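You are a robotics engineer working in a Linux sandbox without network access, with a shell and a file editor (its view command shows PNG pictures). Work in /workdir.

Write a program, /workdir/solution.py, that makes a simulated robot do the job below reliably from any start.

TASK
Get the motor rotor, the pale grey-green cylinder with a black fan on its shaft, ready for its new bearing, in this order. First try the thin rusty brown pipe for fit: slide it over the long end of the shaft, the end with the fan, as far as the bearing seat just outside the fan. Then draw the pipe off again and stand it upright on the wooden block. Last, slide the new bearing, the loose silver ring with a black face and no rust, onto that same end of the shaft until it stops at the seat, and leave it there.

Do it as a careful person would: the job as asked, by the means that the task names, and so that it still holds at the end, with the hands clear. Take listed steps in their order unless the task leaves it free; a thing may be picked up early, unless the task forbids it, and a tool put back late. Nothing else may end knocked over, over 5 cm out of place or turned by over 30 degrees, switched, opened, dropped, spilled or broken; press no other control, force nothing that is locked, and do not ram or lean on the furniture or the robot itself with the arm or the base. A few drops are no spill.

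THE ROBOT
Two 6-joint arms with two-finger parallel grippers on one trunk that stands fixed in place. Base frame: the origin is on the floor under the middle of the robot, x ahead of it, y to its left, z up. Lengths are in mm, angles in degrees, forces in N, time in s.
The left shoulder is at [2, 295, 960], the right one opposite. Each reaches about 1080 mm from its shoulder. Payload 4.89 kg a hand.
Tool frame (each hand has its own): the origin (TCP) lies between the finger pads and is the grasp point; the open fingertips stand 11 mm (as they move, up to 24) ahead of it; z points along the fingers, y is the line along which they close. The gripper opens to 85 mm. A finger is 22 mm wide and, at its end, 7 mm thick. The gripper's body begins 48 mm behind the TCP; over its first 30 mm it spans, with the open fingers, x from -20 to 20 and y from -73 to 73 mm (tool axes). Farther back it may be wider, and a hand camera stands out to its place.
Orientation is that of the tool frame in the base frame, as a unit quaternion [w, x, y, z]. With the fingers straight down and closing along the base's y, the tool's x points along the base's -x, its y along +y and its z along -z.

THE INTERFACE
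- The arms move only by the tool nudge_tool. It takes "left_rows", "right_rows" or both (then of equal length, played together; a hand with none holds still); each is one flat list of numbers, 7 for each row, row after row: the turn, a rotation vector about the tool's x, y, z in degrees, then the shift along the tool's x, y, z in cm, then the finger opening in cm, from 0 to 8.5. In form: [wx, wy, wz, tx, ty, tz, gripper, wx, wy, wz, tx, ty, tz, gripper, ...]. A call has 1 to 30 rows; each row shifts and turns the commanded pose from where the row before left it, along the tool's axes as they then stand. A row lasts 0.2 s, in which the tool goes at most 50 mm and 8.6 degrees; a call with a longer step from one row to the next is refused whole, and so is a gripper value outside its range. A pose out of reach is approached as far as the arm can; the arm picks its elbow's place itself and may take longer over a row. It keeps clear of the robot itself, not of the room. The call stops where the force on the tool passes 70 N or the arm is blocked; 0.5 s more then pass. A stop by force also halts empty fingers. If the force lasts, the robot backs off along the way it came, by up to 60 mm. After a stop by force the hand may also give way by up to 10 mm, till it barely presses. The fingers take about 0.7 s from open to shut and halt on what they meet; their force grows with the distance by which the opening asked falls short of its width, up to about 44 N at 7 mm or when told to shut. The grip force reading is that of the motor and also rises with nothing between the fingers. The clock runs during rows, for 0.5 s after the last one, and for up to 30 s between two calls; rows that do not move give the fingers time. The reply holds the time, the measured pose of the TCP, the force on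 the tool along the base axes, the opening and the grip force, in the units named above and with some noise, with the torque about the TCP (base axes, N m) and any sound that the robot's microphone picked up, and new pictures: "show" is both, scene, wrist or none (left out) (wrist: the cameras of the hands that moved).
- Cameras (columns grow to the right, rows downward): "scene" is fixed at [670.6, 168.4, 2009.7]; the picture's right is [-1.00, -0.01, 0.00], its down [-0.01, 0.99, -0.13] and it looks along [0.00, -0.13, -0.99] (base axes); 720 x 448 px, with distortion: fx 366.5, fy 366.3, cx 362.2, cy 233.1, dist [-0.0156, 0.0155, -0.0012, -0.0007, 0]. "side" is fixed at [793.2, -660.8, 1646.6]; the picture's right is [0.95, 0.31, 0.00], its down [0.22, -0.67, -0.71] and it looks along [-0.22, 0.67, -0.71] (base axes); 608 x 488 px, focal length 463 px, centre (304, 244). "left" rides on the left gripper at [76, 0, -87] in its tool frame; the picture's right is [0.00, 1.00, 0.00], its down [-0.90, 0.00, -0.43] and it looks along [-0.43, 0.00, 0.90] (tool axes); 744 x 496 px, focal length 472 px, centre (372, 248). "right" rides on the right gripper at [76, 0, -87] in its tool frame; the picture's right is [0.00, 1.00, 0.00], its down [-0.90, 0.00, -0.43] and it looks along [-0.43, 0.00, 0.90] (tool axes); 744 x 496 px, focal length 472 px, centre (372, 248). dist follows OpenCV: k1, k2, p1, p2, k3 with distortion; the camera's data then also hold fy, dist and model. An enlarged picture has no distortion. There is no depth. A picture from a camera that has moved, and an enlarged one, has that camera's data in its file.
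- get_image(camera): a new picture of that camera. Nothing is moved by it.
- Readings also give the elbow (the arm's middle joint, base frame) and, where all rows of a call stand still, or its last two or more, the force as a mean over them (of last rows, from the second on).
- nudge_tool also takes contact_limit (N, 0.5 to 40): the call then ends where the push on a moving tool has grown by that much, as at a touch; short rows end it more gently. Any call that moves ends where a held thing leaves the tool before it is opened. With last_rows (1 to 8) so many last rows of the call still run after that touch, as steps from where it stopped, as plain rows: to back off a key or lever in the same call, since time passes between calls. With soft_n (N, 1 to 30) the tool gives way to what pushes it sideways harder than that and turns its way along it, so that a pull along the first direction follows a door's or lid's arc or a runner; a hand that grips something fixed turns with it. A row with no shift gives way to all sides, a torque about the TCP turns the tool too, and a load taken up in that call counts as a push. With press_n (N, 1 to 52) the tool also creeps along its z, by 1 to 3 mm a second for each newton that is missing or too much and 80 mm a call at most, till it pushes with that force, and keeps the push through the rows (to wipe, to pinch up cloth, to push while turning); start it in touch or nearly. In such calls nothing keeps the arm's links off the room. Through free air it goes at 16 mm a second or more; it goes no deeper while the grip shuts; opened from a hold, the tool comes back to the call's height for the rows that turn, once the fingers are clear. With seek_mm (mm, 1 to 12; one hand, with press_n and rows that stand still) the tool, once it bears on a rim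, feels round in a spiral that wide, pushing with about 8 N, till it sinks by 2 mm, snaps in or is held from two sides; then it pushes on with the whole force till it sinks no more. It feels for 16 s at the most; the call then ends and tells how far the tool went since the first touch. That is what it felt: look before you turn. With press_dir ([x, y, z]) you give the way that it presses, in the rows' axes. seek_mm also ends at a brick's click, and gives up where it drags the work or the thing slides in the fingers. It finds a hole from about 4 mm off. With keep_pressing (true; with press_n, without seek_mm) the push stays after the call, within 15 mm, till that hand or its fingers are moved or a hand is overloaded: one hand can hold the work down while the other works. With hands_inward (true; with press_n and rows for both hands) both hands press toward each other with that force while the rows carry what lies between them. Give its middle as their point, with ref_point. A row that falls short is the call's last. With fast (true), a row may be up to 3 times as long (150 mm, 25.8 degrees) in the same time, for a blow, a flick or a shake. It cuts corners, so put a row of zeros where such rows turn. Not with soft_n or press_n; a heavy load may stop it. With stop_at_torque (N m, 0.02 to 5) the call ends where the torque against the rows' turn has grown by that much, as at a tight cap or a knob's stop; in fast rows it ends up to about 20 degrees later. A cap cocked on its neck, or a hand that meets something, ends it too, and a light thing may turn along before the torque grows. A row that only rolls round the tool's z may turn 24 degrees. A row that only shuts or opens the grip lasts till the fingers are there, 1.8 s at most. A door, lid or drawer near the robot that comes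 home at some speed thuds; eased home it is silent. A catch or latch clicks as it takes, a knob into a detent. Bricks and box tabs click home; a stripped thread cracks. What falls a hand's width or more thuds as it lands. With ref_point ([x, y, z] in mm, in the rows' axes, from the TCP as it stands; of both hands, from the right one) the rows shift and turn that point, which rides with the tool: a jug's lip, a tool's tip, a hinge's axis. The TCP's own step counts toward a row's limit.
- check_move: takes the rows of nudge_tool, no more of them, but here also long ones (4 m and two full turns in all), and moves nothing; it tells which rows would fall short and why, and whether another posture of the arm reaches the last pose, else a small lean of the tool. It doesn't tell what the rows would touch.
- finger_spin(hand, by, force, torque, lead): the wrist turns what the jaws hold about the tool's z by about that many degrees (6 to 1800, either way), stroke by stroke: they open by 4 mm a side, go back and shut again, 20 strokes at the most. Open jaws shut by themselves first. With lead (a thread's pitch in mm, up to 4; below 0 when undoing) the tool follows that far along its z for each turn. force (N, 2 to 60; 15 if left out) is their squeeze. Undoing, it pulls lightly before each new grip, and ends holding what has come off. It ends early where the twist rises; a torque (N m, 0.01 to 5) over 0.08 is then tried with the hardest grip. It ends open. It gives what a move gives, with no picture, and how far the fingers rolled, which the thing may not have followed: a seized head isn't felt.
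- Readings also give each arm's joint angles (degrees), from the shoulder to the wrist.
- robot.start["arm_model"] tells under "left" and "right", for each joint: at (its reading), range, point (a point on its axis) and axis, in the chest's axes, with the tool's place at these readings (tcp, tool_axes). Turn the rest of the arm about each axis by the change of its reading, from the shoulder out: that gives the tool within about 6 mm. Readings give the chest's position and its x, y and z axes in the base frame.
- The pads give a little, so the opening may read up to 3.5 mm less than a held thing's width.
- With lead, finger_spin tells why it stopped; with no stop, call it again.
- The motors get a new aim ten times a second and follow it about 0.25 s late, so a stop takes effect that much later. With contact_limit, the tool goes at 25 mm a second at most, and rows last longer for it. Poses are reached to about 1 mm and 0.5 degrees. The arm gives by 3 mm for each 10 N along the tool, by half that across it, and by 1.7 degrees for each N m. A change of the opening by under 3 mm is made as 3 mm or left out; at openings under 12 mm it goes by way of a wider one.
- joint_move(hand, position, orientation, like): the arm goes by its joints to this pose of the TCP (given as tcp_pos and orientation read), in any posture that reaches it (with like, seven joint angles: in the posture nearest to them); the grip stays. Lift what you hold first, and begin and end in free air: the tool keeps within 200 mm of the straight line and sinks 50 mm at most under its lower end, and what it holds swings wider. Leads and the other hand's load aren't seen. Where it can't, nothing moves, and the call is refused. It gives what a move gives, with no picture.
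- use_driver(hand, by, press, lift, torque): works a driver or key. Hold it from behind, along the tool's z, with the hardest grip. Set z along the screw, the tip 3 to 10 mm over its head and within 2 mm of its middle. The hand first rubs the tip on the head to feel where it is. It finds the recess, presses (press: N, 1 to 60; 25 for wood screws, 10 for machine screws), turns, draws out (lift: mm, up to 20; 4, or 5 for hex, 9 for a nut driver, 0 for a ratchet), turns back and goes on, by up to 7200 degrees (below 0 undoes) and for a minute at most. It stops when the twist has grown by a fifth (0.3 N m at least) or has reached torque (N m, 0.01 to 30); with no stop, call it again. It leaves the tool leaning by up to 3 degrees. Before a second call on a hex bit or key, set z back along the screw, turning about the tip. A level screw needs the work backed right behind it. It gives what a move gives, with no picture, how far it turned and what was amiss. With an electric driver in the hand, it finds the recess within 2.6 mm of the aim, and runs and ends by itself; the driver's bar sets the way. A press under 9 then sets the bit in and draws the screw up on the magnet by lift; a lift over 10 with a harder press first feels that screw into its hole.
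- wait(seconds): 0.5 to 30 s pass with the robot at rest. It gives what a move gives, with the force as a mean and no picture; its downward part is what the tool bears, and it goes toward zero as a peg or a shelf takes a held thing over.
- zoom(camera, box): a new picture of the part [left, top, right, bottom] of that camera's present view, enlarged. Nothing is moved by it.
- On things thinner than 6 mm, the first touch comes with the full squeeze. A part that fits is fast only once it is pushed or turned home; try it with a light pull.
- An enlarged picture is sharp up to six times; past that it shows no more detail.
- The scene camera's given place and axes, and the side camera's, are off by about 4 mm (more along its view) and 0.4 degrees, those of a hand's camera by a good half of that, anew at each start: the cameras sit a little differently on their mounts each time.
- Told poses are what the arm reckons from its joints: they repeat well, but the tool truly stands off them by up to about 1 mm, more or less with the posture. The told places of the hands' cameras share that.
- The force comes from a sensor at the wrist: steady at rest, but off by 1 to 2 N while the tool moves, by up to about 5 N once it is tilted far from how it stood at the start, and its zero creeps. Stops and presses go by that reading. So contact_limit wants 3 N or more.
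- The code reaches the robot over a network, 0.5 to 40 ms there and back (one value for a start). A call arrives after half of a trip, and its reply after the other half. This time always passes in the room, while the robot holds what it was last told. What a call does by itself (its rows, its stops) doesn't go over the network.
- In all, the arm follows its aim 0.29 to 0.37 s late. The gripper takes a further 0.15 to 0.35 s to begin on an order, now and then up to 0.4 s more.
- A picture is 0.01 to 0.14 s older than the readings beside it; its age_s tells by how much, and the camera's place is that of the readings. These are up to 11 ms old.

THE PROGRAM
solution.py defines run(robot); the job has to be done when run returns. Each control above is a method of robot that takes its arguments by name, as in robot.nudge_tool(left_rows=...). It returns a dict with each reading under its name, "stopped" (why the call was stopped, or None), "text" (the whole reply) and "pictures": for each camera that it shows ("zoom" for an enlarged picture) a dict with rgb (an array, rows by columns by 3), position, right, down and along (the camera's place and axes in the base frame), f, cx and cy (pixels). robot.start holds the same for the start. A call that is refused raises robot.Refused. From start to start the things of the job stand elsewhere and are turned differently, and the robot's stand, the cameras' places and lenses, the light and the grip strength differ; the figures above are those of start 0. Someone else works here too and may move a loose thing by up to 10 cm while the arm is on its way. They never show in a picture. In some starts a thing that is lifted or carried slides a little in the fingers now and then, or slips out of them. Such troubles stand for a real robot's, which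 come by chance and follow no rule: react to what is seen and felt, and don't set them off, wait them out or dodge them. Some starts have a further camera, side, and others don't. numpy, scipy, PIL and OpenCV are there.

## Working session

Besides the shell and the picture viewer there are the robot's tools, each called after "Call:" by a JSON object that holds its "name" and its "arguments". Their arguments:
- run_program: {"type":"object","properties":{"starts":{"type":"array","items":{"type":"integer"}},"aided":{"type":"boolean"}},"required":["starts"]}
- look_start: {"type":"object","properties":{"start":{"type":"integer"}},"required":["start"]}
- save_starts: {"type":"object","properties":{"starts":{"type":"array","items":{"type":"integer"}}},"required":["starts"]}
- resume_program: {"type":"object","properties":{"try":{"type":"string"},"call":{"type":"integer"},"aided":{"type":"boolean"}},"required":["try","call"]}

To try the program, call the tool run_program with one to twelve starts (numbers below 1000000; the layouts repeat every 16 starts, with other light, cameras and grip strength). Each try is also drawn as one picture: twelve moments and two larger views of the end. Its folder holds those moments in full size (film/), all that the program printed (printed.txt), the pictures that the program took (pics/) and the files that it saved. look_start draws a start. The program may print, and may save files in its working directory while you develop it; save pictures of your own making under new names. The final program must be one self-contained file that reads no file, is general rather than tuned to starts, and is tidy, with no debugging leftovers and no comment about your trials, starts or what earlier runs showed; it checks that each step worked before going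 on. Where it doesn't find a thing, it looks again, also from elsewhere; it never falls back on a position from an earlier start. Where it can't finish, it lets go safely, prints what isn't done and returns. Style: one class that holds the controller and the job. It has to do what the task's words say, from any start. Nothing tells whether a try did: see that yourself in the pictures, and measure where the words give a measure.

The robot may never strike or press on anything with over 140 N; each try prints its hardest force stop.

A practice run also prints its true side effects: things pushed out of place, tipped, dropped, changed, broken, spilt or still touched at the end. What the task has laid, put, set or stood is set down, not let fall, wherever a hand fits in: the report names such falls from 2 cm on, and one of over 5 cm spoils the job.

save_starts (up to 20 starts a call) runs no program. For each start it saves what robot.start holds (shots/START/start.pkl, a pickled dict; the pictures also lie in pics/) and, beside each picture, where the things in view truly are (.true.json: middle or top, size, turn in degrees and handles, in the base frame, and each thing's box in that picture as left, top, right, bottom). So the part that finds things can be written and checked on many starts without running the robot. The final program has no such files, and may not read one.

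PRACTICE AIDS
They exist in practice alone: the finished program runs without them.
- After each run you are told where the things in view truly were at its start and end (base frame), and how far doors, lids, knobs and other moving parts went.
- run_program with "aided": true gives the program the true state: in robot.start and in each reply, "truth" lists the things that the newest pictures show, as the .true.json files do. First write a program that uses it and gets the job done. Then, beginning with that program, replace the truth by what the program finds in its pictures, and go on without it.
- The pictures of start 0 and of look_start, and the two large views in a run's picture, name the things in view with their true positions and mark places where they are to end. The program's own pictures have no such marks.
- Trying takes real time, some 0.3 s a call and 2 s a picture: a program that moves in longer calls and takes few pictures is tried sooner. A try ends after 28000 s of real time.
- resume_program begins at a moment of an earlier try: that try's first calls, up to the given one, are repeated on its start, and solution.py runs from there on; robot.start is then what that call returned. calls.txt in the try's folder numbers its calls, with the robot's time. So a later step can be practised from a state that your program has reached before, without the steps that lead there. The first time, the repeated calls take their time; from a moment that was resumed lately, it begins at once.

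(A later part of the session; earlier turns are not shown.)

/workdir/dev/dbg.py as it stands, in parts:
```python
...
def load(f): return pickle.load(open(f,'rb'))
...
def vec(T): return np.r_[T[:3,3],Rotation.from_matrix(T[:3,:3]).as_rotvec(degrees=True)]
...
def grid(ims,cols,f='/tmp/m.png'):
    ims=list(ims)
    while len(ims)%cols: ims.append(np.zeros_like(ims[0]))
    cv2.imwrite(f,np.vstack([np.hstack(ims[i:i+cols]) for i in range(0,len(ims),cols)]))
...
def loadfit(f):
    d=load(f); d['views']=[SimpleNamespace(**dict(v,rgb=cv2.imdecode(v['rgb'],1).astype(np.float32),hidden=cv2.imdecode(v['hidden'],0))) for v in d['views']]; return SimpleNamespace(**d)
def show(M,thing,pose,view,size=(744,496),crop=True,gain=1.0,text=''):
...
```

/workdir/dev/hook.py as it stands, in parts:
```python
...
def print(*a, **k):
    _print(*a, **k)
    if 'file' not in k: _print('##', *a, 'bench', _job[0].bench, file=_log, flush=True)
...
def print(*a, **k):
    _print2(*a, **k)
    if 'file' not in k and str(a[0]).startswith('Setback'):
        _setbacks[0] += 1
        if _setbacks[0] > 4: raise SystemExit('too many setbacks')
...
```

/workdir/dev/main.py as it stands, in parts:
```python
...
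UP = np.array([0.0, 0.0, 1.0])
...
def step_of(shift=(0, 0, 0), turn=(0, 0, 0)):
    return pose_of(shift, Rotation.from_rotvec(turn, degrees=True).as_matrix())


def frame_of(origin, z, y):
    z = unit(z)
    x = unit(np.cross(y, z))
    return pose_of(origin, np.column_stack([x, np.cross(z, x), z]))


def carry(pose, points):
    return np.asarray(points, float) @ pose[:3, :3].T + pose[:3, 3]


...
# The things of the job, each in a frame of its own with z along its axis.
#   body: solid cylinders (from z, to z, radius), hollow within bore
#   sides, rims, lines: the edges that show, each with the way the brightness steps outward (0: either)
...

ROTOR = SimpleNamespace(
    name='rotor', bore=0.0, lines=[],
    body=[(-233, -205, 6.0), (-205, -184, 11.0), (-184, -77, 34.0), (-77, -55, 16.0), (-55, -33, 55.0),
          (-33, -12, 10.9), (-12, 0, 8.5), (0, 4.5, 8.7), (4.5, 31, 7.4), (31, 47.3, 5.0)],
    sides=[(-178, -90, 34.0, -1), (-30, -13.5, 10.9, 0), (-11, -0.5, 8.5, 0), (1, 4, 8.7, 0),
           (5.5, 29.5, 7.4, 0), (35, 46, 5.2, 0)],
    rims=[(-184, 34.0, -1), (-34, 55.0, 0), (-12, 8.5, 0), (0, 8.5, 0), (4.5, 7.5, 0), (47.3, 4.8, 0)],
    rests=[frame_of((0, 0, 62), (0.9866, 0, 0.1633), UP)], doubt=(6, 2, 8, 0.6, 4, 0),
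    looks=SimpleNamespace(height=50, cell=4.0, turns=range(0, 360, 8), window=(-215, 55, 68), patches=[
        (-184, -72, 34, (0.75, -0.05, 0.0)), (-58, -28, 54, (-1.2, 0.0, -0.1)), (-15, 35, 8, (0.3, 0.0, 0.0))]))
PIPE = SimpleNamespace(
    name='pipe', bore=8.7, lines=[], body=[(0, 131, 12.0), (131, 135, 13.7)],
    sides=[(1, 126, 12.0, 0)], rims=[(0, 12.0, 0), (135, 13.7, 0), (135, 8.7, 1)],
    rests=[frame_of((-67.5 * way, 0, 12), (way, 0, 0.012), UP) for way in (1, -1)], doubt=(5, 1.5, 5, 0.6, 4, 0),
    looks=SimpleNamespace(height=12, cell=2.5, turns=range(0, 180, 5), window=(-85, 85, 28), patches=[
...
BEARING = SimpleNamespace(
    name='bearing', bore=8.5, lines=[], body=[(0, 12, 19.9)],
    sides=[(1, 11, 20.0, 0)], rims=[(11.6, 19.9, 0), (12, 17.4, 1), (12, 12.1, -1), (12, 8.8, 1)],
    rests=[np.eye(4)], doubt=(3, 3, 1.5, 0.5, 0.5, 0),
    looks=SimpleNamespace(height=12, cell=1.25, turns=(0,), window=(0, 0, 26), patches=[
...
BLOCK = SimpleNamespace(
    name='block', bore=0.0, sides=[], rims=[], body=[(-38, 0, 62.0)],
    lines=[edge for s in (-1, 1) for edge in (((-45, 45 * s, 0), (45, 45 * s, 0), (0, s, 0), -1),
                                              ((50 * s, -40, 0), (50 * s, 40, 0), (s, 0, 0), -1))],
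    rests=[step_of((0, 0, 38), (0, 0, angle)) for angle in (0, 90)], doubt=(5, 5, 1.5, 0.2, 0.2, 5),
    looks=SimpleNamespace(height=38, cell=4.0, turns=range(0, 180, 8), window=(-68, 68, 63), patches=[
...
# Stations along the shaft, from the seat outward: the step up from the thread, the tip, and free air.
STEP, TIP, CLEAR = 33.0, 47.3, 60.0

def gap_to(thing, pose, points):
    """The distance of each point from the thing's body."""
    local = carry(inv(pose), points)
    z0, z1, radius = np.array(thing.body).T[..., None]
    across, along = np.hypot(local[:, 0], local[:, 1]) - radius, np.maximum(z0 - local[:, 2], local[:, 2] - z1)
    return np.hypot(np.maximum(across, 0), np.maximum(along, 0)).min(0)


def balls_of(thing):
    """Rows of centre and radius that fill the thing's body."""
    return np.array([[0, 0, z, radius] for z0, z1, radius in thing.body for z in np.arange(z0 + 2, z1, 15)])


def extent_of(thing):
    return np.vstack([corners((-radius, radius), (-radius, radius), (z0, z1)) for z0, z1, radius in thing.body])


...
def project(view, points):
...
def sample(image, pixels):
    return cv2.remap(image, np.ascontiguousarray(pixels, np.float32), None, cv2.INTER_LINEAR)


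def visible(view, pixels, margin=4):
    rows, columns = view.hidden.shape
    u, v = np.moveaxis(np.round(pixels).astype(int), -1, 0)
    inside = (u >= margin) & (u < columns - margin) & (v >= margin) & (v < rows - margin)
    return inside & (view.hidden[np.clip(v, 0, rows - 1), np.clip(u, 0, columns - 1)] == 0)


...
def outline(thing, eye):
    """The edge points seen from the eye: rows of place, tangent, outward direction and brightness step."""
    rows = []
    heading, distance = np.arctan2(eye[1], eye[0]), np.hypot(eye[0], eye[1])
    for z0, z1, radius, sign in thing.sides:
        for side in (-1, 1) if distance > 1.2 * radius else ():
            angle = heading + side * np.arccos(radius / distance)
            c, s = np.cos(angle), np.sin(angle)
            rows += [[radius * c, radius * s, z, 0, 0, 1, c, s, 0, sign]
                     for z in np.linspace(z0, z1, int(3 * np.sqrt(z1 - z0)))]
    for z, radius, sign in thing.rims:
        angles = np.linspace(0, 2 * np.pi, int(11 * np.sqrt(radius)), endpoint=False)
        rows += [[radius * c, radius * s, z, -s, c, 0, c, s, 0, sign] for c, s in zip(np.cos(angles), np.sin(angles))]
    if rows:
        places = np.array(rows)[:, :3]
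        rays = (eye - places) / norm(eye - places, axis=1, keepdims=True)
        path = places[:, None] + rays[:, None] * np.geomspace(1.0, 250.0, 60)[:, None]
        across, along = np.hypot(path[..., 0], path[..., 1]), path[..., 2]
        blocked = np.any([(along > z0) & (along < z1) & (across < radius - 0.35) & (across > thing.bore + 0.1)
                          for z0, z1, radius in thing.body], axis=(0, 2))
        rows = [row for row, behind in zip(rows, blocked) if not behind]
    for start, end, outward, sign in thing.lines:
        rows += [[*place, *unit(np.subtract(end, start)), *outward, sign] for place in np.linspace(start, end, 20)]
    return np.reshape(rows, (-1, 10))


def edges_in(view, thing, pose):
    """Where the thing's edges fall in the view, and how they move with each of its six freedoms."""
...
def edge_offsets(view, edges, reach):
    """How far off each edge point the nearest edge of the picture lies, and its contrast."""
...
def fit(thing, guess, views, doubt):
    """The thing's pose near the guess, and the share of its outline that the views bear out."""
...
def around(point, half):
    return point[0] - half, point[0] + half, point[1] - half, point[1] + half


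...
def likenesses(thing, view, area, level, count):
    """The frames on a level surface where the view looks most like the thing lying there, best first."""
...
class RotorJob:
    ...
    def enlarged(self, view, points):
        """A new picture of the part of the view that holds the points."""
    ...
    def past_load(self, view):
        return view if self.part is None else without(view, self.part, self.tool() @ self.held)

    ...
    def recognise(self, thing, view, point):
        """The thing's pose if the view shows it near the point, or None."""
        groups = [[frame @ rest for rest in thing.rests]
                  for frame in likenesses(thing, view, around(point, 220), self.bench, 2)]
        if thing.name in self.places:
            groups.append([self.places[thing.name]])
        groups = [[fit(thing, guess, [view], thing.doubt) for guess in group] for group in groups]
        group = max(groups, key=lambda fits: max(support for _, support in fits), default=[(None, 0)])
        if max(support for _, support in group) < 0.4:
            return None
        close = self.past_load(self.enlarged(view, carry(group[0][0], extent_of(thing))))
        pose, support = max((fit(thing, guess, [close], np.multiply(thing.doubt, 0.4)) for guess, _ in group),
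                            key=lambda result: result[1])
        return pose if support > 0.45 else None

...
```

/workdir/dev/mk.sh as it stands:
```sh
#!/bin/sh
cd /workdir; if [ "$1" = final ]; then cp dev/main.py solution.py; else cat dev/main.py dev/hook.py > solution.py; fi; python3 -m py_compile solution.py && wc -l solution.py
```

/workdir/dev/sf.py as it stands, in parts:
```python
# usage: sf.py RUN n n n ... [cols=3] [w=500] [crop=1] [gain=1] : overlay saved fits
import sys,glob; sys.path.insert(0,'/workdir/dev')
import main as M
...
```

View /tmp/m.png

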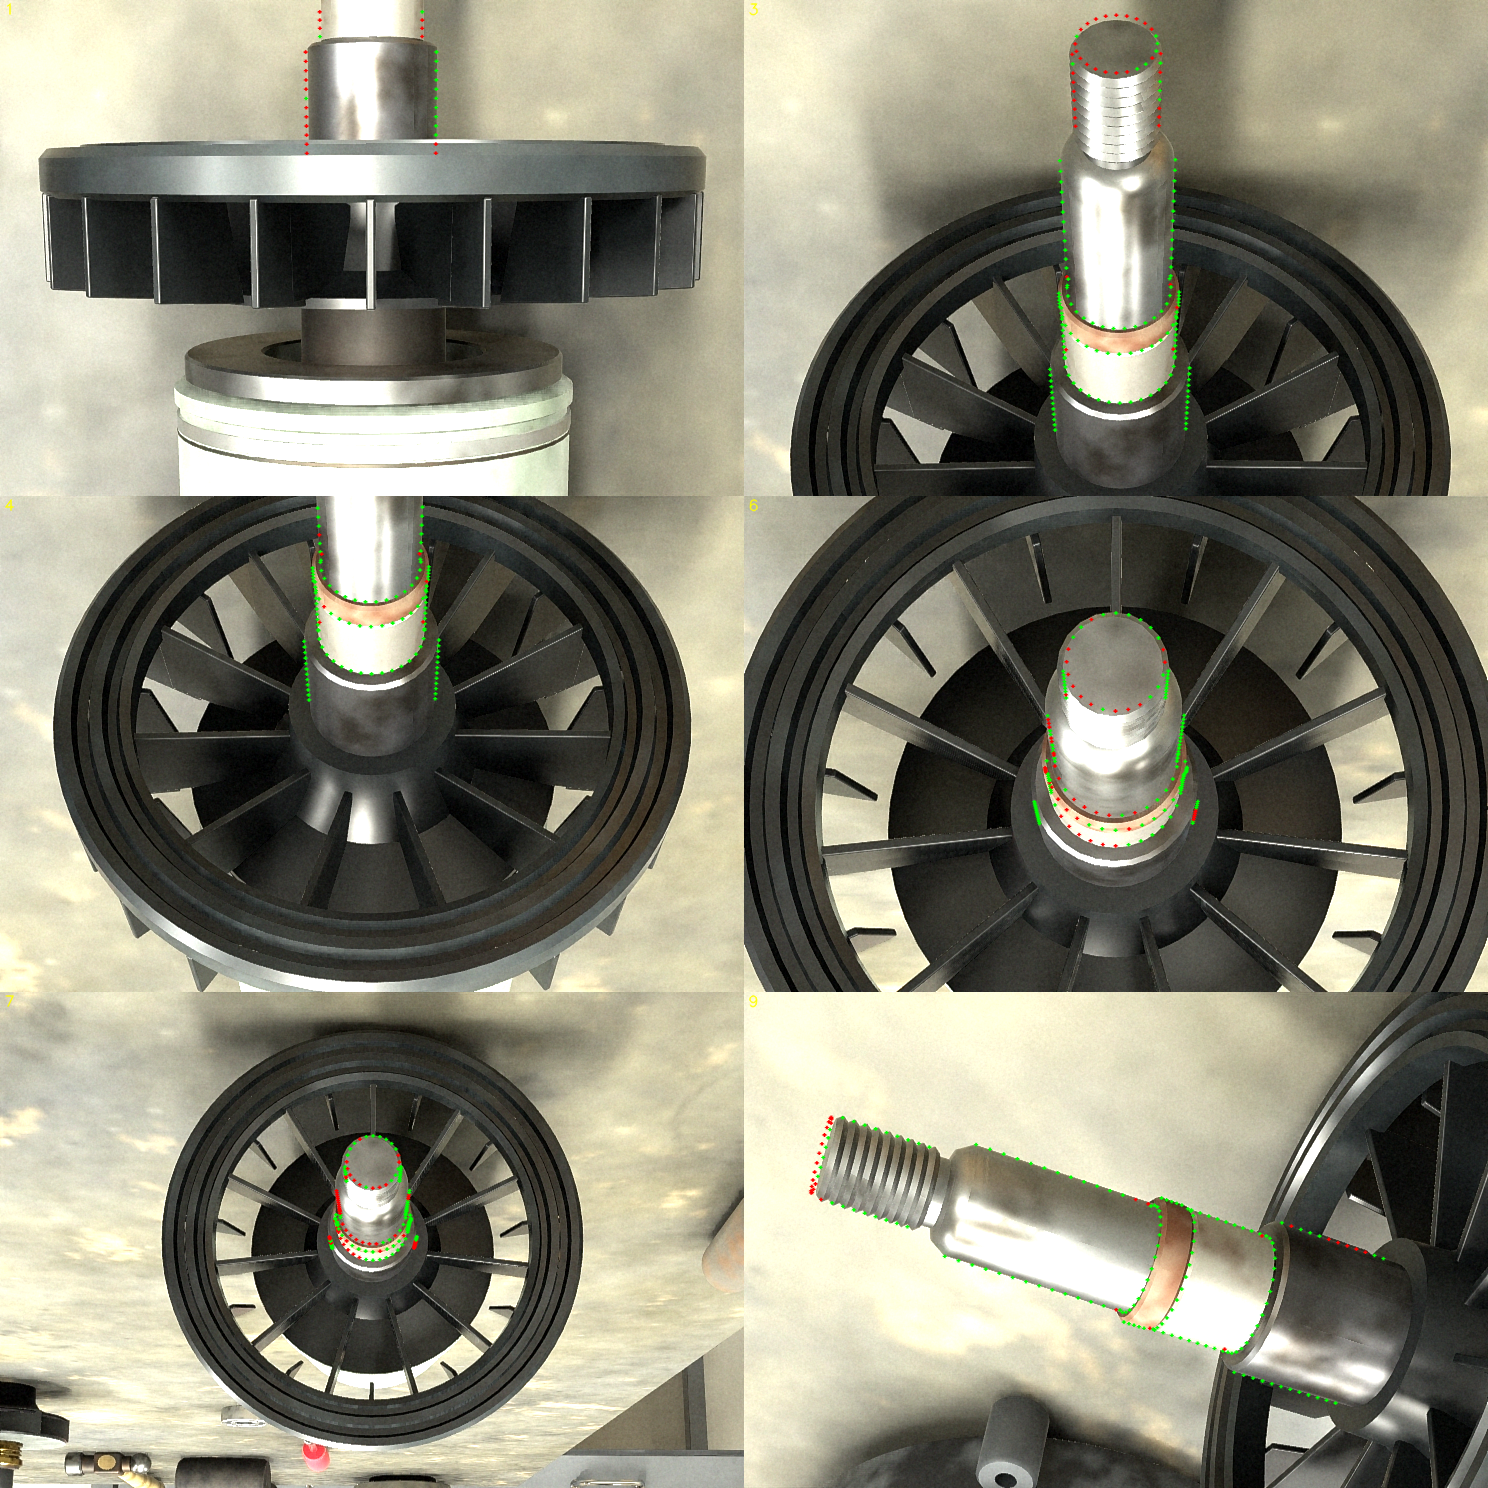

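```bash
cd /workdir; python3 - <<'EOF'
s=open('dev/main.py').read()
a=s.index("ROTOR = SimpleNamespace("); b=s.index("    rests=[frame_of((0, 0, 62)")
s=s[:a]+'''ROTOR = SimpleNamespace(
    name='rotor', lines=[],
    body=[(-233, -205, 0, 6.0), (-205, -182, 0, 11.0), (-182, -65, 0, 34.0), (-65, -31, 0, 12.0), (-52, -37, 43, 54.0),
          (-37, -31.5, 43, 55.0), (-31, -12, 0, 10.7), (-12, 0, 0, 8.5), (0, 4.5, 0, 8.7), (4.5, 31, 0, 7.4),
          (31, 46.6, 0, 5.0)],
    sides=[(-172, -80, 34.0, -1), (-37, -32, 55.0, 0), (-29, -13.5, 10.7, 0), (-11, -0.5, 8.5, 0), (1, 4, 8.7, 0),
           (5.5, 29.5, 7.4, 0), (35, 45.5, 5.2, 0)],
    rims=[(-182, 34.0, -1), (-31.5, 55.0, 1), (-12, 8.5, -1), (0, 8.6, 0), (4.5, 7.5, 0), (46.6, 4.8, 0)],
'''+s[b:]
s=s.replace("name='pipe', bore=8.7, lines=[], body=[(0, 131, 12.0), (131, 135, 13.7)]","name='pipe', lines=[], body=[(0, 131, 8.7, 12.0), (131, 135, 8.7, 13.7)]")
s=s.replace("name='bearing', bore=8.5, lines=[], body=[(0, 12, 19.9)]","name='bearing', lines=[], body=[(0, 12, 8.5, 19.9)]")
s=s.replace("name='block', bore=0.0, sides=[], rims=[], body=[(-38, 0, 62.0)]","name='block', sides=[], rims=[], body=[(-38, 0, 0, 62.0)]")
s=s.replace("#   body: solid cylinders (from z, to z, radius), hollow within bore","#   body: the tubes it is made of (from z, to z, bore's radius, radius)")
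s=s.replace("z0, z1, radius = np.array(thing.body)","z0, z1, _, radius = np.array(thing.body)")
s=s.replace("""(across > thing.bore + 0.1)
                          for z0, z1, radius in thing.body]""","""(across >= bore)
                          for z0, z1, bore, radius in thing.body]""")
s=s.replace("for z0, z1, radius in thing.body","for z0, z1, _, radius in thing.body")
open('dev/main.py','w').write(s)
EOF
cat > dev/calib.py <<'EOF'
import sys,time,pickle,glob; sys.path.insert(0,'/workdir/dev')
import main as M
from main import *
from dbg import *
def only(th,sides=(),rims=(),lines=()): return SimpleNamespace(**{**vars(th),'sides':list(sides),'rims':list(rims),'lines':list(lines)})
def feature_stats(th,items,width=2.0):
    """items: (pose, view). Solve dz, dr per feature."""
    for kind in ('sides','rims'):
        for f in getattr(th,kind):
            A=[];b=[];W=[];n=0;sg=[];per=[]
            for pose,v in items:
                t=only(th,**{kind:[f]}); e=edges_in(v,t,pose)
                if len(e.pixels)<3: continue
                rows=outline(t,carry(inv(pose),v.pose[:3,3])); rows=rows[visible(v,project(v,carry(pose,rows[:,:3])))]
                off,con=edge_offsets(v,e,1.5*width*e.noise)
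                dr=((project(v,carry(pose,rows[:,:3]+0.1*rows[:,6:9]))-e.pixels)*e.normal).sum(1)*10
                dz=(e.slope[:,:,2]*e.normal).sum(1)
                g=sample(v.rgb,(e.pixels+(off[:,None]+2)*e.normal)[None])[0].mean(1)-sample(v.rgb,(e.pixels+(off[:,None]-2)*e.normal)[None])[0].mean(1)
                A+=list(np.c_[dz,dr]/e.noise[:,None]); b+=list(off/e.noise); W+=list(con**2*(con>0.3)); sg+=list(np.sign(g))
            if not A: continue
            A,b,W,sg=map(np.array,(A,b,W,sg)); x=np.zeros(2)
            for k in (3,2,1.5,1,1):
                w=W/(1+((b-A@x)/k)**2)**2; x=np.linalg.solve(A.T@(w[:,None]*A)+np.eye(2)*5,A.T@(w*b))
            ok=(np.abs(b-A@x)<1.5)&(W>0)
            print(kind,f,'dz %.2f dr %.2f'%tuple(x),'n',len(b),'inl %.2f'%ok.mean(),'sign %.2f'%sg[ok].mean(),'con %.2f'%np.sqrt(W[ok]).mean())
EOF
cat > /tmp/t6.py <<'EOF'
from calib import *
V=[SimpleNamespace(**v) for v in load('runs/010_start1/views.pkl')]
R = frame_of((790, -185, 922), (0, -0.9866, 0.1633), UP)
p,s=fit(ROTOR,R,V,(2,2,2,0.2,0.5,0)); print(s,vec(inv(R)@p))
items=[]
for i,v in enumerate(V):
    q,s=fit(ROTOR,p,[v],(0.5,0.5,0.5,0.01,0.01,0)); print(i,round(s,2),vec(inv(p)@q)[:3]); items.append((q,v))
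for n in (21,27,30,40):
    v=loadfit(f'runs/009_start1/fit{n:03d}.pkl').views[0]; q,s=fit(ROTOR,p,[v],(1,1,1,0.01,0.1,0)); print(n,round(s,2),vec(inv(p)@q)[:5]); items.append((q,v))
T=SimpleNamespace(**vars(ROTOR)); T.rims=ROTOR.rims+[(-37.3,55,0),(-37.3,43,0),(-31,43,0),(-12.5,10.6,0),(4.3,8.7,0),(-70,34,0),(30,7.3,0)]
feature_stats(T,items,3)
grid([show(M,T,q,v,(744,496),v.focal[0]<500,1.5) for q,v in [items[i] for i in (0,4,7,11)]],2)
EOF
OMP_NUM_THREADS=1 PYTHONPATH=dev python3 /tmp/t6.py
```

```text
Traceback (most recent call last):
  File "/tmp/t6.py", line 1, in <module>
    from calib import *
  File "/workdir/dev/calib.py", line 2, in <module>
    import main as M
  File "/workdir/dev/main.py", line 10, in <module>
    import cv2
ModuleNotFoundError: No module named 'cv2'
```

View /tmp/m.png

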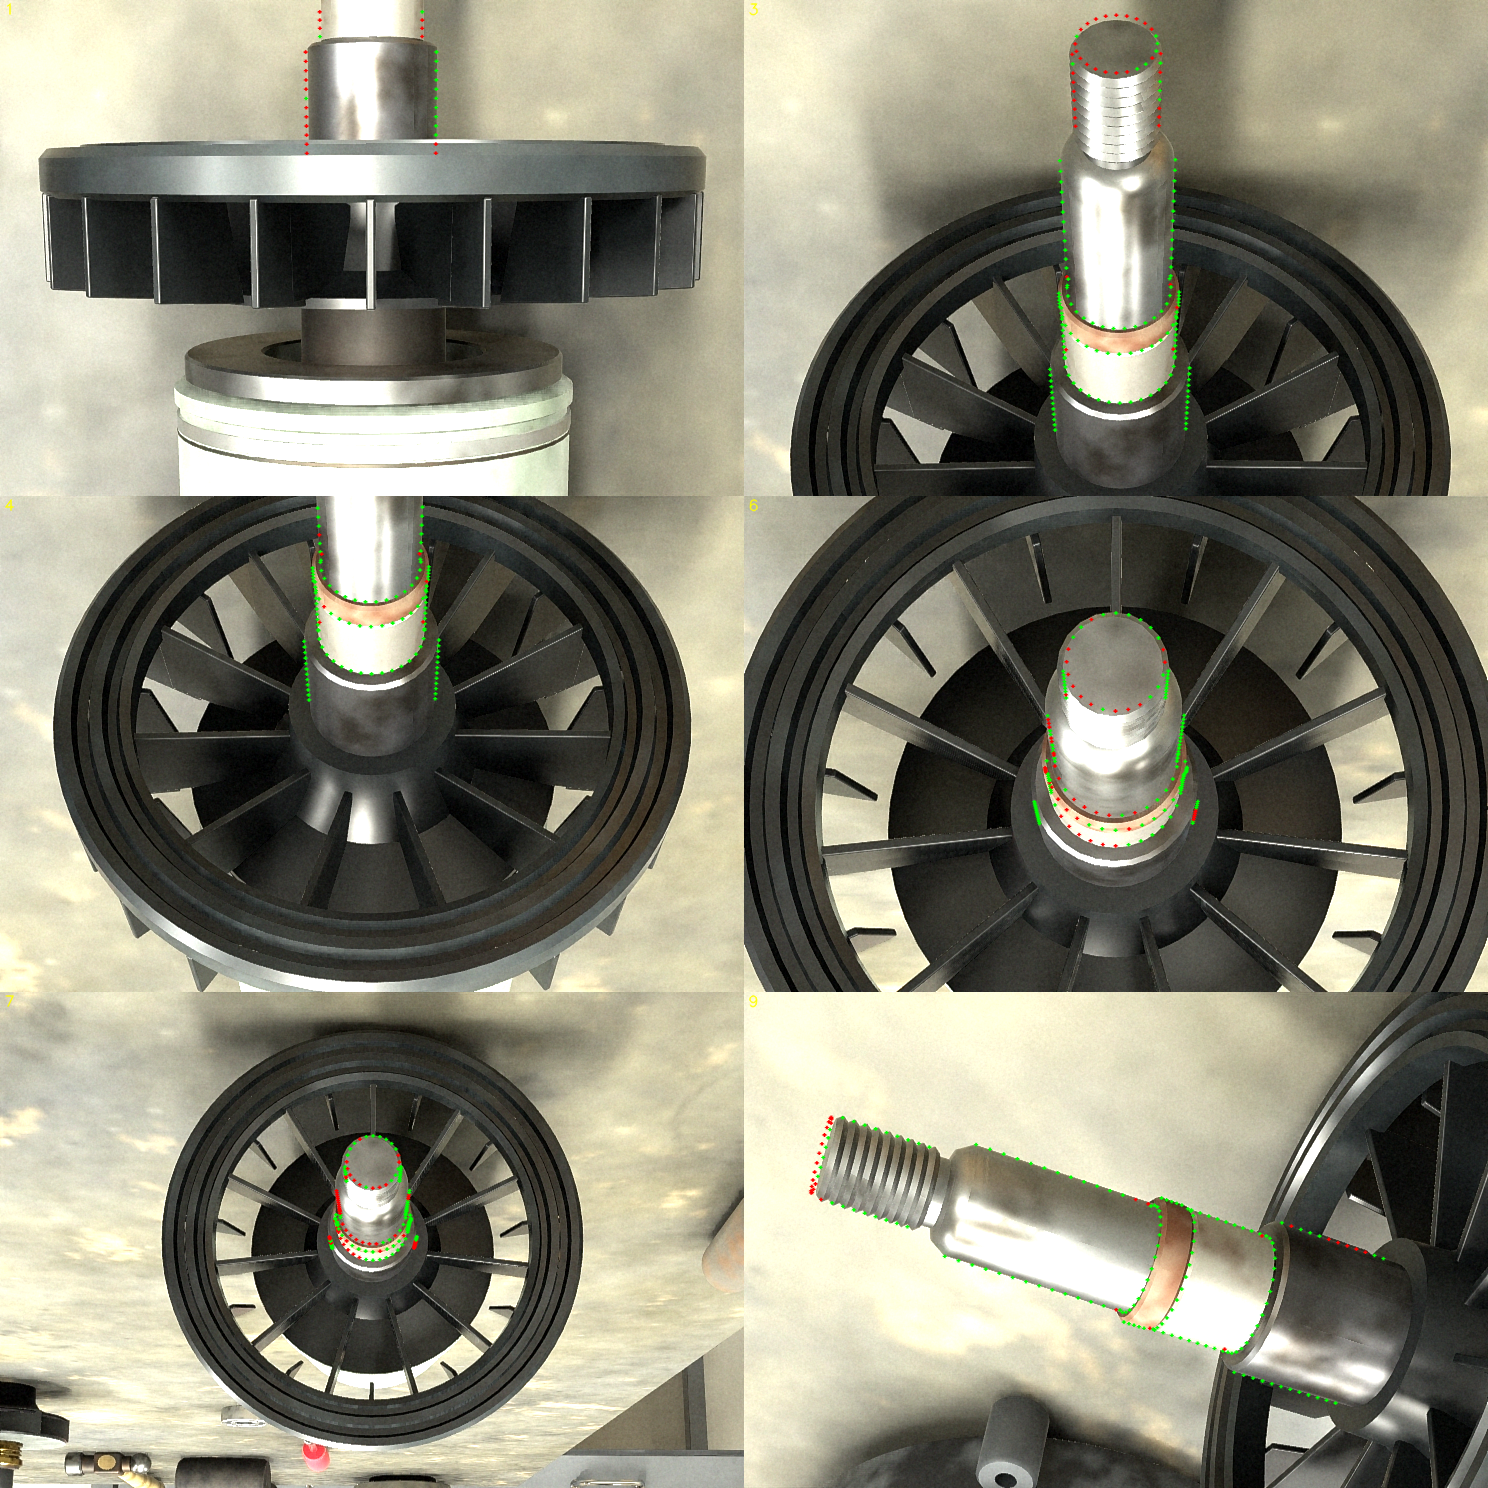

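```bash
cd /workdir; cp /tmp/t6.py dev/t6.py; OMP_NUM_THREADS=1 python3 dev/t6.py
```

```text
0.6817248459958932 [ 0.45 -1.38  1.9  -0.04 -0.05 -0.  ]
0 0.71 [-0.25  0.01  0.65]
1 0.65 [-0.23 -0.08  0.53]
2 0.75 [ 0.03 -0.17 -0.19]
3 0.84 [-0.01  0.14  0.09]
4 0.82 [ 0.   -0.17 -0.1 ]
5 0.65 [ 0.17  0.2  -0.12]
6 0.86 [0.21 0.27 0.1 ]
7 0.77 [ 0.25  0.21 -0.12]
8 0.65 [-0.13  0.03  0.02]
9 0.82 [-0.06 -0.01  0.03]
21 0.67 [-0.14 -0.22  0.33 -0.    0.05]
27 0.68 [-0.25 -0.25  0.15 -0.    0.04]
30 0.67 [ 0.01 -0.42 -0.1  -0.    0.04]
40 0.66 [ 0.16 -0.4   0.13 -0.    0.04]
sides (-172, -80, 34.0, -1) dz 0.00 dr 0.14 n 474 inl 0.90 sign -1.00 con 0.83
sides (-37, -32, 55.0, 0) dz 0.00 dr -0.11 n 102 inl 0.86 sign 0.75 con 0.85
sides (-29, -13.5, 10.7, 0) dz 0.00 dr 0.12 n 308 inl 0.89 sign -0.27 con 0.82
sides (-11, -0.5, 8.5, 0) dz 0.00 dr 0.05 n 242 inl 0.83 sign -0.34 con 0.81
sides (1, 4, 8.7, 0) dz 0.00 dr 0.02 n 130 inl 0.94 sign -0.02 con 0.80
sides (5.5, 29.5, 7.4, 0) dz 0.00 dr 0.06 n 350 inl 0.90 sign 0.28 con 0.82
sides (35, 45.5, 5.2, 0) dz -0.00 dr -0.01 n 198 inl 0.72 sign 0.58 con 0.82
rims (-182, 34.0, -1) dz 1.50 dr -0.21 n 262 inl 0.48 sign -0.97 con 0.80
rims (-31.5, 55.0, 1) dz 0.28 dr -0.12 n 810 inl 0.58 sign 0.97 con 0.82
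rims (-12, 8.5, -1) dz -0.02 dr 0.02 n 221 inl 0.89 sign -1.00 con 0.89
rims (0, 8.6, 0) dz 0.09 dr 0.03 n 229 inl 0.79 sign 0.60 con 0.78
rims (4.5, 7.5, 0) dz -0.01 dr 0.08 n 220 inl 0.68 sign -0.54 con 0.74
rims (46.6, 4.8, 0) dz -0.03 dr 0.04 n 254 inl 0.75 sign 0.48 con 0.79
rims (-37.3, 55, 0) dz 0.51 dr -0.12 n 356 inl 0.64 sign -0.28 con 0.83
rims (-37.3, 43, 0) dz 0.57 dr -0.25 n 448 inl 0.41 sign 0.18 con 0.75
rims (-31, 43, 0) dz 0.07 dr 0.32 n 811 inl 0.44 sign -0.07 con 0.76
rims (-12.5, 10.6, 0) dz -0.11 dr 0.17 n 308 inl 0.51 sign -0.28 con 0.82
rims (4.3, 8.7, 0) dz 0.22 dr -0.02 n 270 inl 0.51 sign -0.05 con 0.77
rims (-70, 34, 0) dz 0.37 dr -0.14 n 280 inl 0.74 sign 0.93 con 0.81
rims (30, 7.3, 0) dz 0.15 dr -0.02 n 217 inl 0.49 sign -0.15 con 0.75
```

```bash
cd /workdir; python3 - <<'EOF'
s=open('dev/main.py').read()
a=s.index("    sides=[(-172, -80"); b=s.index("    looks=SimpleNamespace(height=50")
s=s[:a]+'''    sides=[(-172, -80, 34.1, -1), (-36.5, -32, 54.9, 0), (-29, -13.5, 10.8, 0), (-11, -0.5, 8.55, 0), (1, 4, 8.7, 0),
           (5.5, 29.5, 7.45, 0), (35, 45.5, 5.2, 0)],
    rims=[(-180.5, 33.8, -1), (-69.6, 33.9, 0), (-36.8, 54.9, 0), (-31.2, 54.9, 1), (-12, 8.5, -1), (0.1, 8.6, 0),
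          (4.5, 7.55, 0), (46.6, 4.85, 0)],
    rests=[step_of((-100, 0, 0), (0, 0, angle)) @ frame_of((100, 0, 62), (0.9866, 0, 0.1633), UP)
           for angle in (0, -7, 7)], doubt=(7, 3, 8, 0.3, 3.5, 0),
'''+s[b:]
s=s.replace("(-182, -65, 0, 34.0)","(-180.5, -65, 0, 34.0)").replace("(-205, -182, 0, 11.0)","(-205, -180.5, 0, 11.0)")
s=s.replace("doubt=(5, 1.5, 5, 0.6, 4, 0)","doubt=(5, 3, 5, 0.6, 4, 0)").replace("doubt=(3, 3, 1.5, 0.5, 0.5, 0)","doubt=(3, 3, 2.5, 0.5, 0.5, 0)").replace("doubt=(5, 5, 1.5, 0.2, 0.2, 5)","doubt=(6, 6, 3, 0.2, 0.2, 5)")
a=s.index("        groups = [[fit(thing, guess, [view], thing.doubt)"); b=s.index("        return pose if support > 0.45 else None")
s=s[:a]+'''        fits = [fit(thing, guess, [view], thing.doubt) for guess in guesses]
        pose, support = max(fits, key=lambda result: result[1], default=(None, 0))
        if support < 0.4:
            return None
        close = self.past_load(self.enlarged(view, carry(pose, extent_of(thing))))
        rivals = [guess for guess, share in fits if share > support - 0.2]
        pose, support = max((fit(thing, guess, [close], np.multiply(thing.doubt, 0.4)) for guess in rivals),
                            key=lambda result: result[1])
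'''+s[b:]
s=s.replace('''        groups = [[frame @ rest for rest in thing.rests]
                  for frame in likenesses(thing, view, around(point, 220), self.bench, 2)]
        if thing.name in self.places:
            groups.append([self.places[thing.name]])
''','''        frames = likenesses(thing, view, around(point, 220), self.bench, 2)
        guesses = [frame @ rest for frame in frames for rest in thing.rests]
        if thing.name in self.places:
            guesses.append(self.places[thing.name])
''')
open('dev/main.py','w').write(s)
EOF
cat > dev/t7.py <<'EOF'
from calib import *
V=[loadfit(f'runs/009_start1/fit{n:03d}.pkl').views[0] for n in (3,5,13,15,23,36,52)]
for a,b in ((50,45),(49.5,44.5),(49,44),(48.5,43.5),(48,43)):
    T=only(BLOCK,lines=[edge for s in (-1, 1) for edge in (((-45, b * s, 0), (45, b * s, 0), (0, s, 0), -1), ((a * s, -40, 0), (a * s, 40, 0), (s, 0, 0), -1))])
    print(a,b,[(round(float(s),2),round(float(p[2,3]),1)) for p,s in (fit(T,step_of((690,-300,898),(0,0,90)),[v],BLOCK.doubt) for v in V)])
for n in (17,21,25,27,30,40):
    v=loadfit(f'runs/009_start1/fit{n:03d}.pkl').views[0]; F=likenesses(ROTOR,v,around([790,-95],220),857,1)[0]; t=time.time()
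    print(n,*[(p[:3,3].round(1),round(float(s),2)) for p,s in (fit(ROTOR,F@r,[v],ROTOR.doubt) for r in ROTOR.rests)],round(time.time()-t,1))
EOF
OMP_NUM_THREADS=1 python3 dev/t7.py
```

```text
50 45 [(0.89, 893.1), (0.83, 893.6), (0.89, 893.2), (0.85, 893.8), (0.88, 893.0), (0.87, 893.4), (0.89, 893.2)]
49.5 44.5 [(0.89, 896.1), (0.83, 896.7), (0.89, 896.2), (0.85, 897.1), (0.88, 895.6), (0.87, 896.2), (0.89, 896.1)]
49 44 [(0.89, 899.2), (0.83, 900.0), (0.89, 899.3), (0.86, 900.4), (0.88, 898.6), (0.88, 899.2), (0.89, 899.2)]
48.5 43.5 [(0.89, 902.3), (0.84, 903.2), (0.89, 902.4), (0.86, 903.7), (0.87, 901.5), (0.88, 902.2), (0.89, 902.3)]
48 43 [(0.89, 905.4), (0.84, 906.5), (0.88, 905.5), (0.86, 907.0), (0.87, 904.0), (0.88, 905.2), (0.89, 905.4)]
17 (array([ 769.3, -180.2,  915.7]), 0.27) (array([ 768.8, -180.2,  916.3]), 0.27) (array([ 790.9, -187.1,  920.2]), 0.72) 1.3
21 (array([ 773.7, -188. ,  921.1]), 0.29) (array([ 765.4, -180.4,  918. ]), 0.28) (array([ 790.8, -187.4,  920.1]), 0.74) 1.3
25 (array([ 770. , -188. ,  921.3]), 0.25) (array([ 772.8, -174.6,  919.1]), 0.27) (array([ 790.8, -187.2,  920.3]), 0.71) 1.3
27 (array([ 790.6, -187.2,  920. ]), 0.76) (array([ 790.6, -187.3,  920.1]), 0.76) (array([ 790.6, -187.2,  919.9]), 0.76) 1.3
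30 (array([ 790.8, -186.9,  919.9]), 0.76) (array([ 790.8, -186.9,  919.9]), 0.75) (array([ 790.9, -186.8,  919.7]), 0.76) 1.3
40 (array([ 791. , -187.3,  919.9]), 0.76) (array([ 788.9, -188.1,  920.3]), 0.41) (array([ 791. , -187.3,  919.9]), 0.75) 1.3
```

```bash
cd /workdir; python3 - <<'EOF'
s=open('dev/main.py').read()
s=s.replace("(((-45, 45 * s, 0), (45, 45 * s, 0), (0, s, 0), -1),","(((-45, 44.3 * s, 0), (45, 44.3 * s, 0), (0, s, 0), -1),").replace("((50 * s, -40, 0), (50 * s, 40, 0), (s, 0, 0), -1))]","((49.3 * s, -40, 0), (49.3 * s, 40, 0), (s, 0, 0), -1))]")
s=s.replace("for angle in (0, -7, 7)]","for angle in range(-12, 13, 6)]").replace("STEP, TIP, CLEAR = 33.0, 47.3, 60.0","STEP, TIP, CLEAR = 32.0, 46.6, 60.0")
open('dev/main.py','w').write(s)
EOF
dev/mk.sh
```

```text
1075 solution.py
```

Call:
{"name": "run_program", "arguments": {"starts": [1,2]}}

```text
start 1: the program crashed; ended at 346 s after 181 calls; force stops 0; side effects: none; picture: runs/011_start1/film.png
truly, at the start (base frame, mm): steel drift pipe middle [646.0, -67.0, 873.0], turned 0.0 degrees; front bearing seat top [790.0, -185.0, 922.0], turned -90.0 degrees; hardwood block top [690.0, -300.0, 898.0], turned -90.0 degrees; new bearing middle [896.0, 423.0, 866.0], turned 111.0 degrees; hardwood block middle [690.0, -300.0, 879.0], turned -90.0 degrees; motor rotor middle [790.0, -95.0, 907.0], turned -90.0 degrees
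truly, at the end (base frame, mm): steel drift pipe middle [646.0, -70.0, 873.0], turned 0.0 degrees; front bearing seat top [823.0, -197.0, 923.0], turned 170.0 degrees; hardwood block top [690.0, -300.0, 898.0], turned -90.0 degrees; new bearing middle [896.0, 423.0, 866.0], turned 111.0 degrees; motor rotor middle [836.0, -107.0, 908.0], turned 170.0 degrees; hardwood block middle [690.0, -300.0, 879.0], turned -90.0 degrees; pump seal plate middle [978.0, -145.0, 894.0], turned -105.0 degrees
truly, parts that move: upper puller jaw turns from -6 (shut) to 28 (open) degrees: 21 at the start, 21 to 21 on the way, 21 at the end; front puller jaw turns from -6 (shut) to 28 (open) degrees: -0.3 at the start, -0.3 to -0.3 on the way, -0.3 at the end; new bearing inner race turns from 0 (shut) to 360 (open) degrees: 0 at the start, 0 to 0 on the way, 0 at the end; puller screw turns from -14400 (shut) to 480 (open) degrees: -0 at the start, -0 to -0 on the way, -0 at the end; puller spindle slides from -60 (shut) to 2 (open) mm: 0 at the start, 0 to 0 on the way, 0 at the end
Done: finding the rotor and the block.
Setback: the pipe is no longer where it was.
Setback: the pipe met no stop on the shaft.
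Setback: the pipe met no stop on the shaft.
Setback: the pipe does not sit well in the fingers.
Setback: the pipe is out of reach.
too many setbacks

start 2: the program crashed; ended at 466 s after 252 calls; force stops 0; side effects: bearing front is still touched; picture: runs/011_start2/film.png
truly, at the start (base frame, mm): steel drift pipe middle [646.0, -67.0, 873.0], turned 0.0 degrees; front bearing seat top [790.0, -185.0, 922.0], turned -90.0 degrees; hardwood block top [690.0, -300.0, 898.0], turned -90.0 degrees; new bearing middle [754.0, 488.0, 866.0], turned 88.0 degrees
truly, at the end (base frame, mm): steel drift pipe middle [681.0, -304.0, 965.0], turned 113.0 degrees; front bearing seat top [734.0, -175.0, 922.0], turned -48.0 degrees; hardwood block top [690.0, -300.0, 898.0], turned -90.0 degrees; new bearing middle [751.0, 161.0, 911.0], turned 66.0 degrees; new bearing inner race middle [751.0, 161.0, 911.0], turned to -0.0 degrees (shut 0.0, open 360.0); motor rotor middle [760.0, -88.0, 907.0], turned -48.0 degrees; chrome cap nut middle [1007.0, -58.0, 868.0], turned -80.0 degrees; worn shaft seal middle [1064.0, 334.0, 912.0], turned -90.0 degrees; earth lug middle [1012.0, -73.0, 866.0], turned -75.0 degrees; pump impeller middle [1064.0, 334.0, 904.0], turned -90.0 degrees; socket extension bar middle [1082.0, 27.0, 866.0], turned -131.0 degrees; bearing box lid middle [1129.0, 178.0, 957.0], turned to -0.0 degrees (shut 0.0, open 150.0); bearing box middle [1131.0, 178.0, 949.0], turned -92.0 degrees; repair kit box lid middle [1131.0, 211.0, 940.0], turned to -0.0 degrees (shut 0.0, open 150.0); pump seal plate middle [978.0, -145.0, 894.0], turned -105.0 degrees; plastic wrapper middle [1136.0, 171.0, 957.0], its own corners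 [[1114.0, 211.0, 957.0], [1112.0, 132.0, 952.0], [1158.0, 130.0, 952.0], [1160.0, 210.0, 957.0]], 100% lying open
truly, parts that move: upper puller jaw turns from -6 (shut) to 28 (open) degrees: 21 at the start, 21 to 21 on the way, 21 at the end; front puller jaw turns from -6 (shut) to 28 (open) degrees: -0.3 at the start, -0.3 to -0.3 on the way, -0.3 at the end; puller screw turns from -14400 (shut) to 480 (open) degrees: -0 at the start, -0 to -0 on the way, -0 at the end; puller spindle slides from -60 (shut) to 2 (open) mm: 0 at the start, 0 to 0 on the way, 0 at the end; rear puller jaw turns from -6 (shut) to 28 (open) degrees: -0 at the start, -0 to -0 on the way, -0 at the end; new bearing inner race turns from 0 (shut) to 360 (open) degrees: 0 at the start, 0 to 0 on the way, -0 at the end; bearing box lid turns from 0 (shut) to 150 (open) degrees: -0 at the start, -0 to -0 on the way, -0 at the end; repair kit box lid turns from 0 (shut) to 150 (open) degrees: -0 at the start, -0 to -0 on the way, -0 at the end
Done: finding the rotor and the block.
Setback: the pipe met no stop on the shaft.
Setback: the pipe met no stop on the shaft.
Setback: the pipe met no stop on the shaft.
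Done: trying the pipe on the shaft.
Done: standing the pipe on the block.
Setback: the bearing has left the fingers.
Setback: the shaft is out of reach.
too many setbacks
```

```bash
cd /workdir; ls runs
```

```text
002_start0
003_start0
004_start0
005_start0
008_start1
009_start1
010_start1
011_start1
011_start2
```

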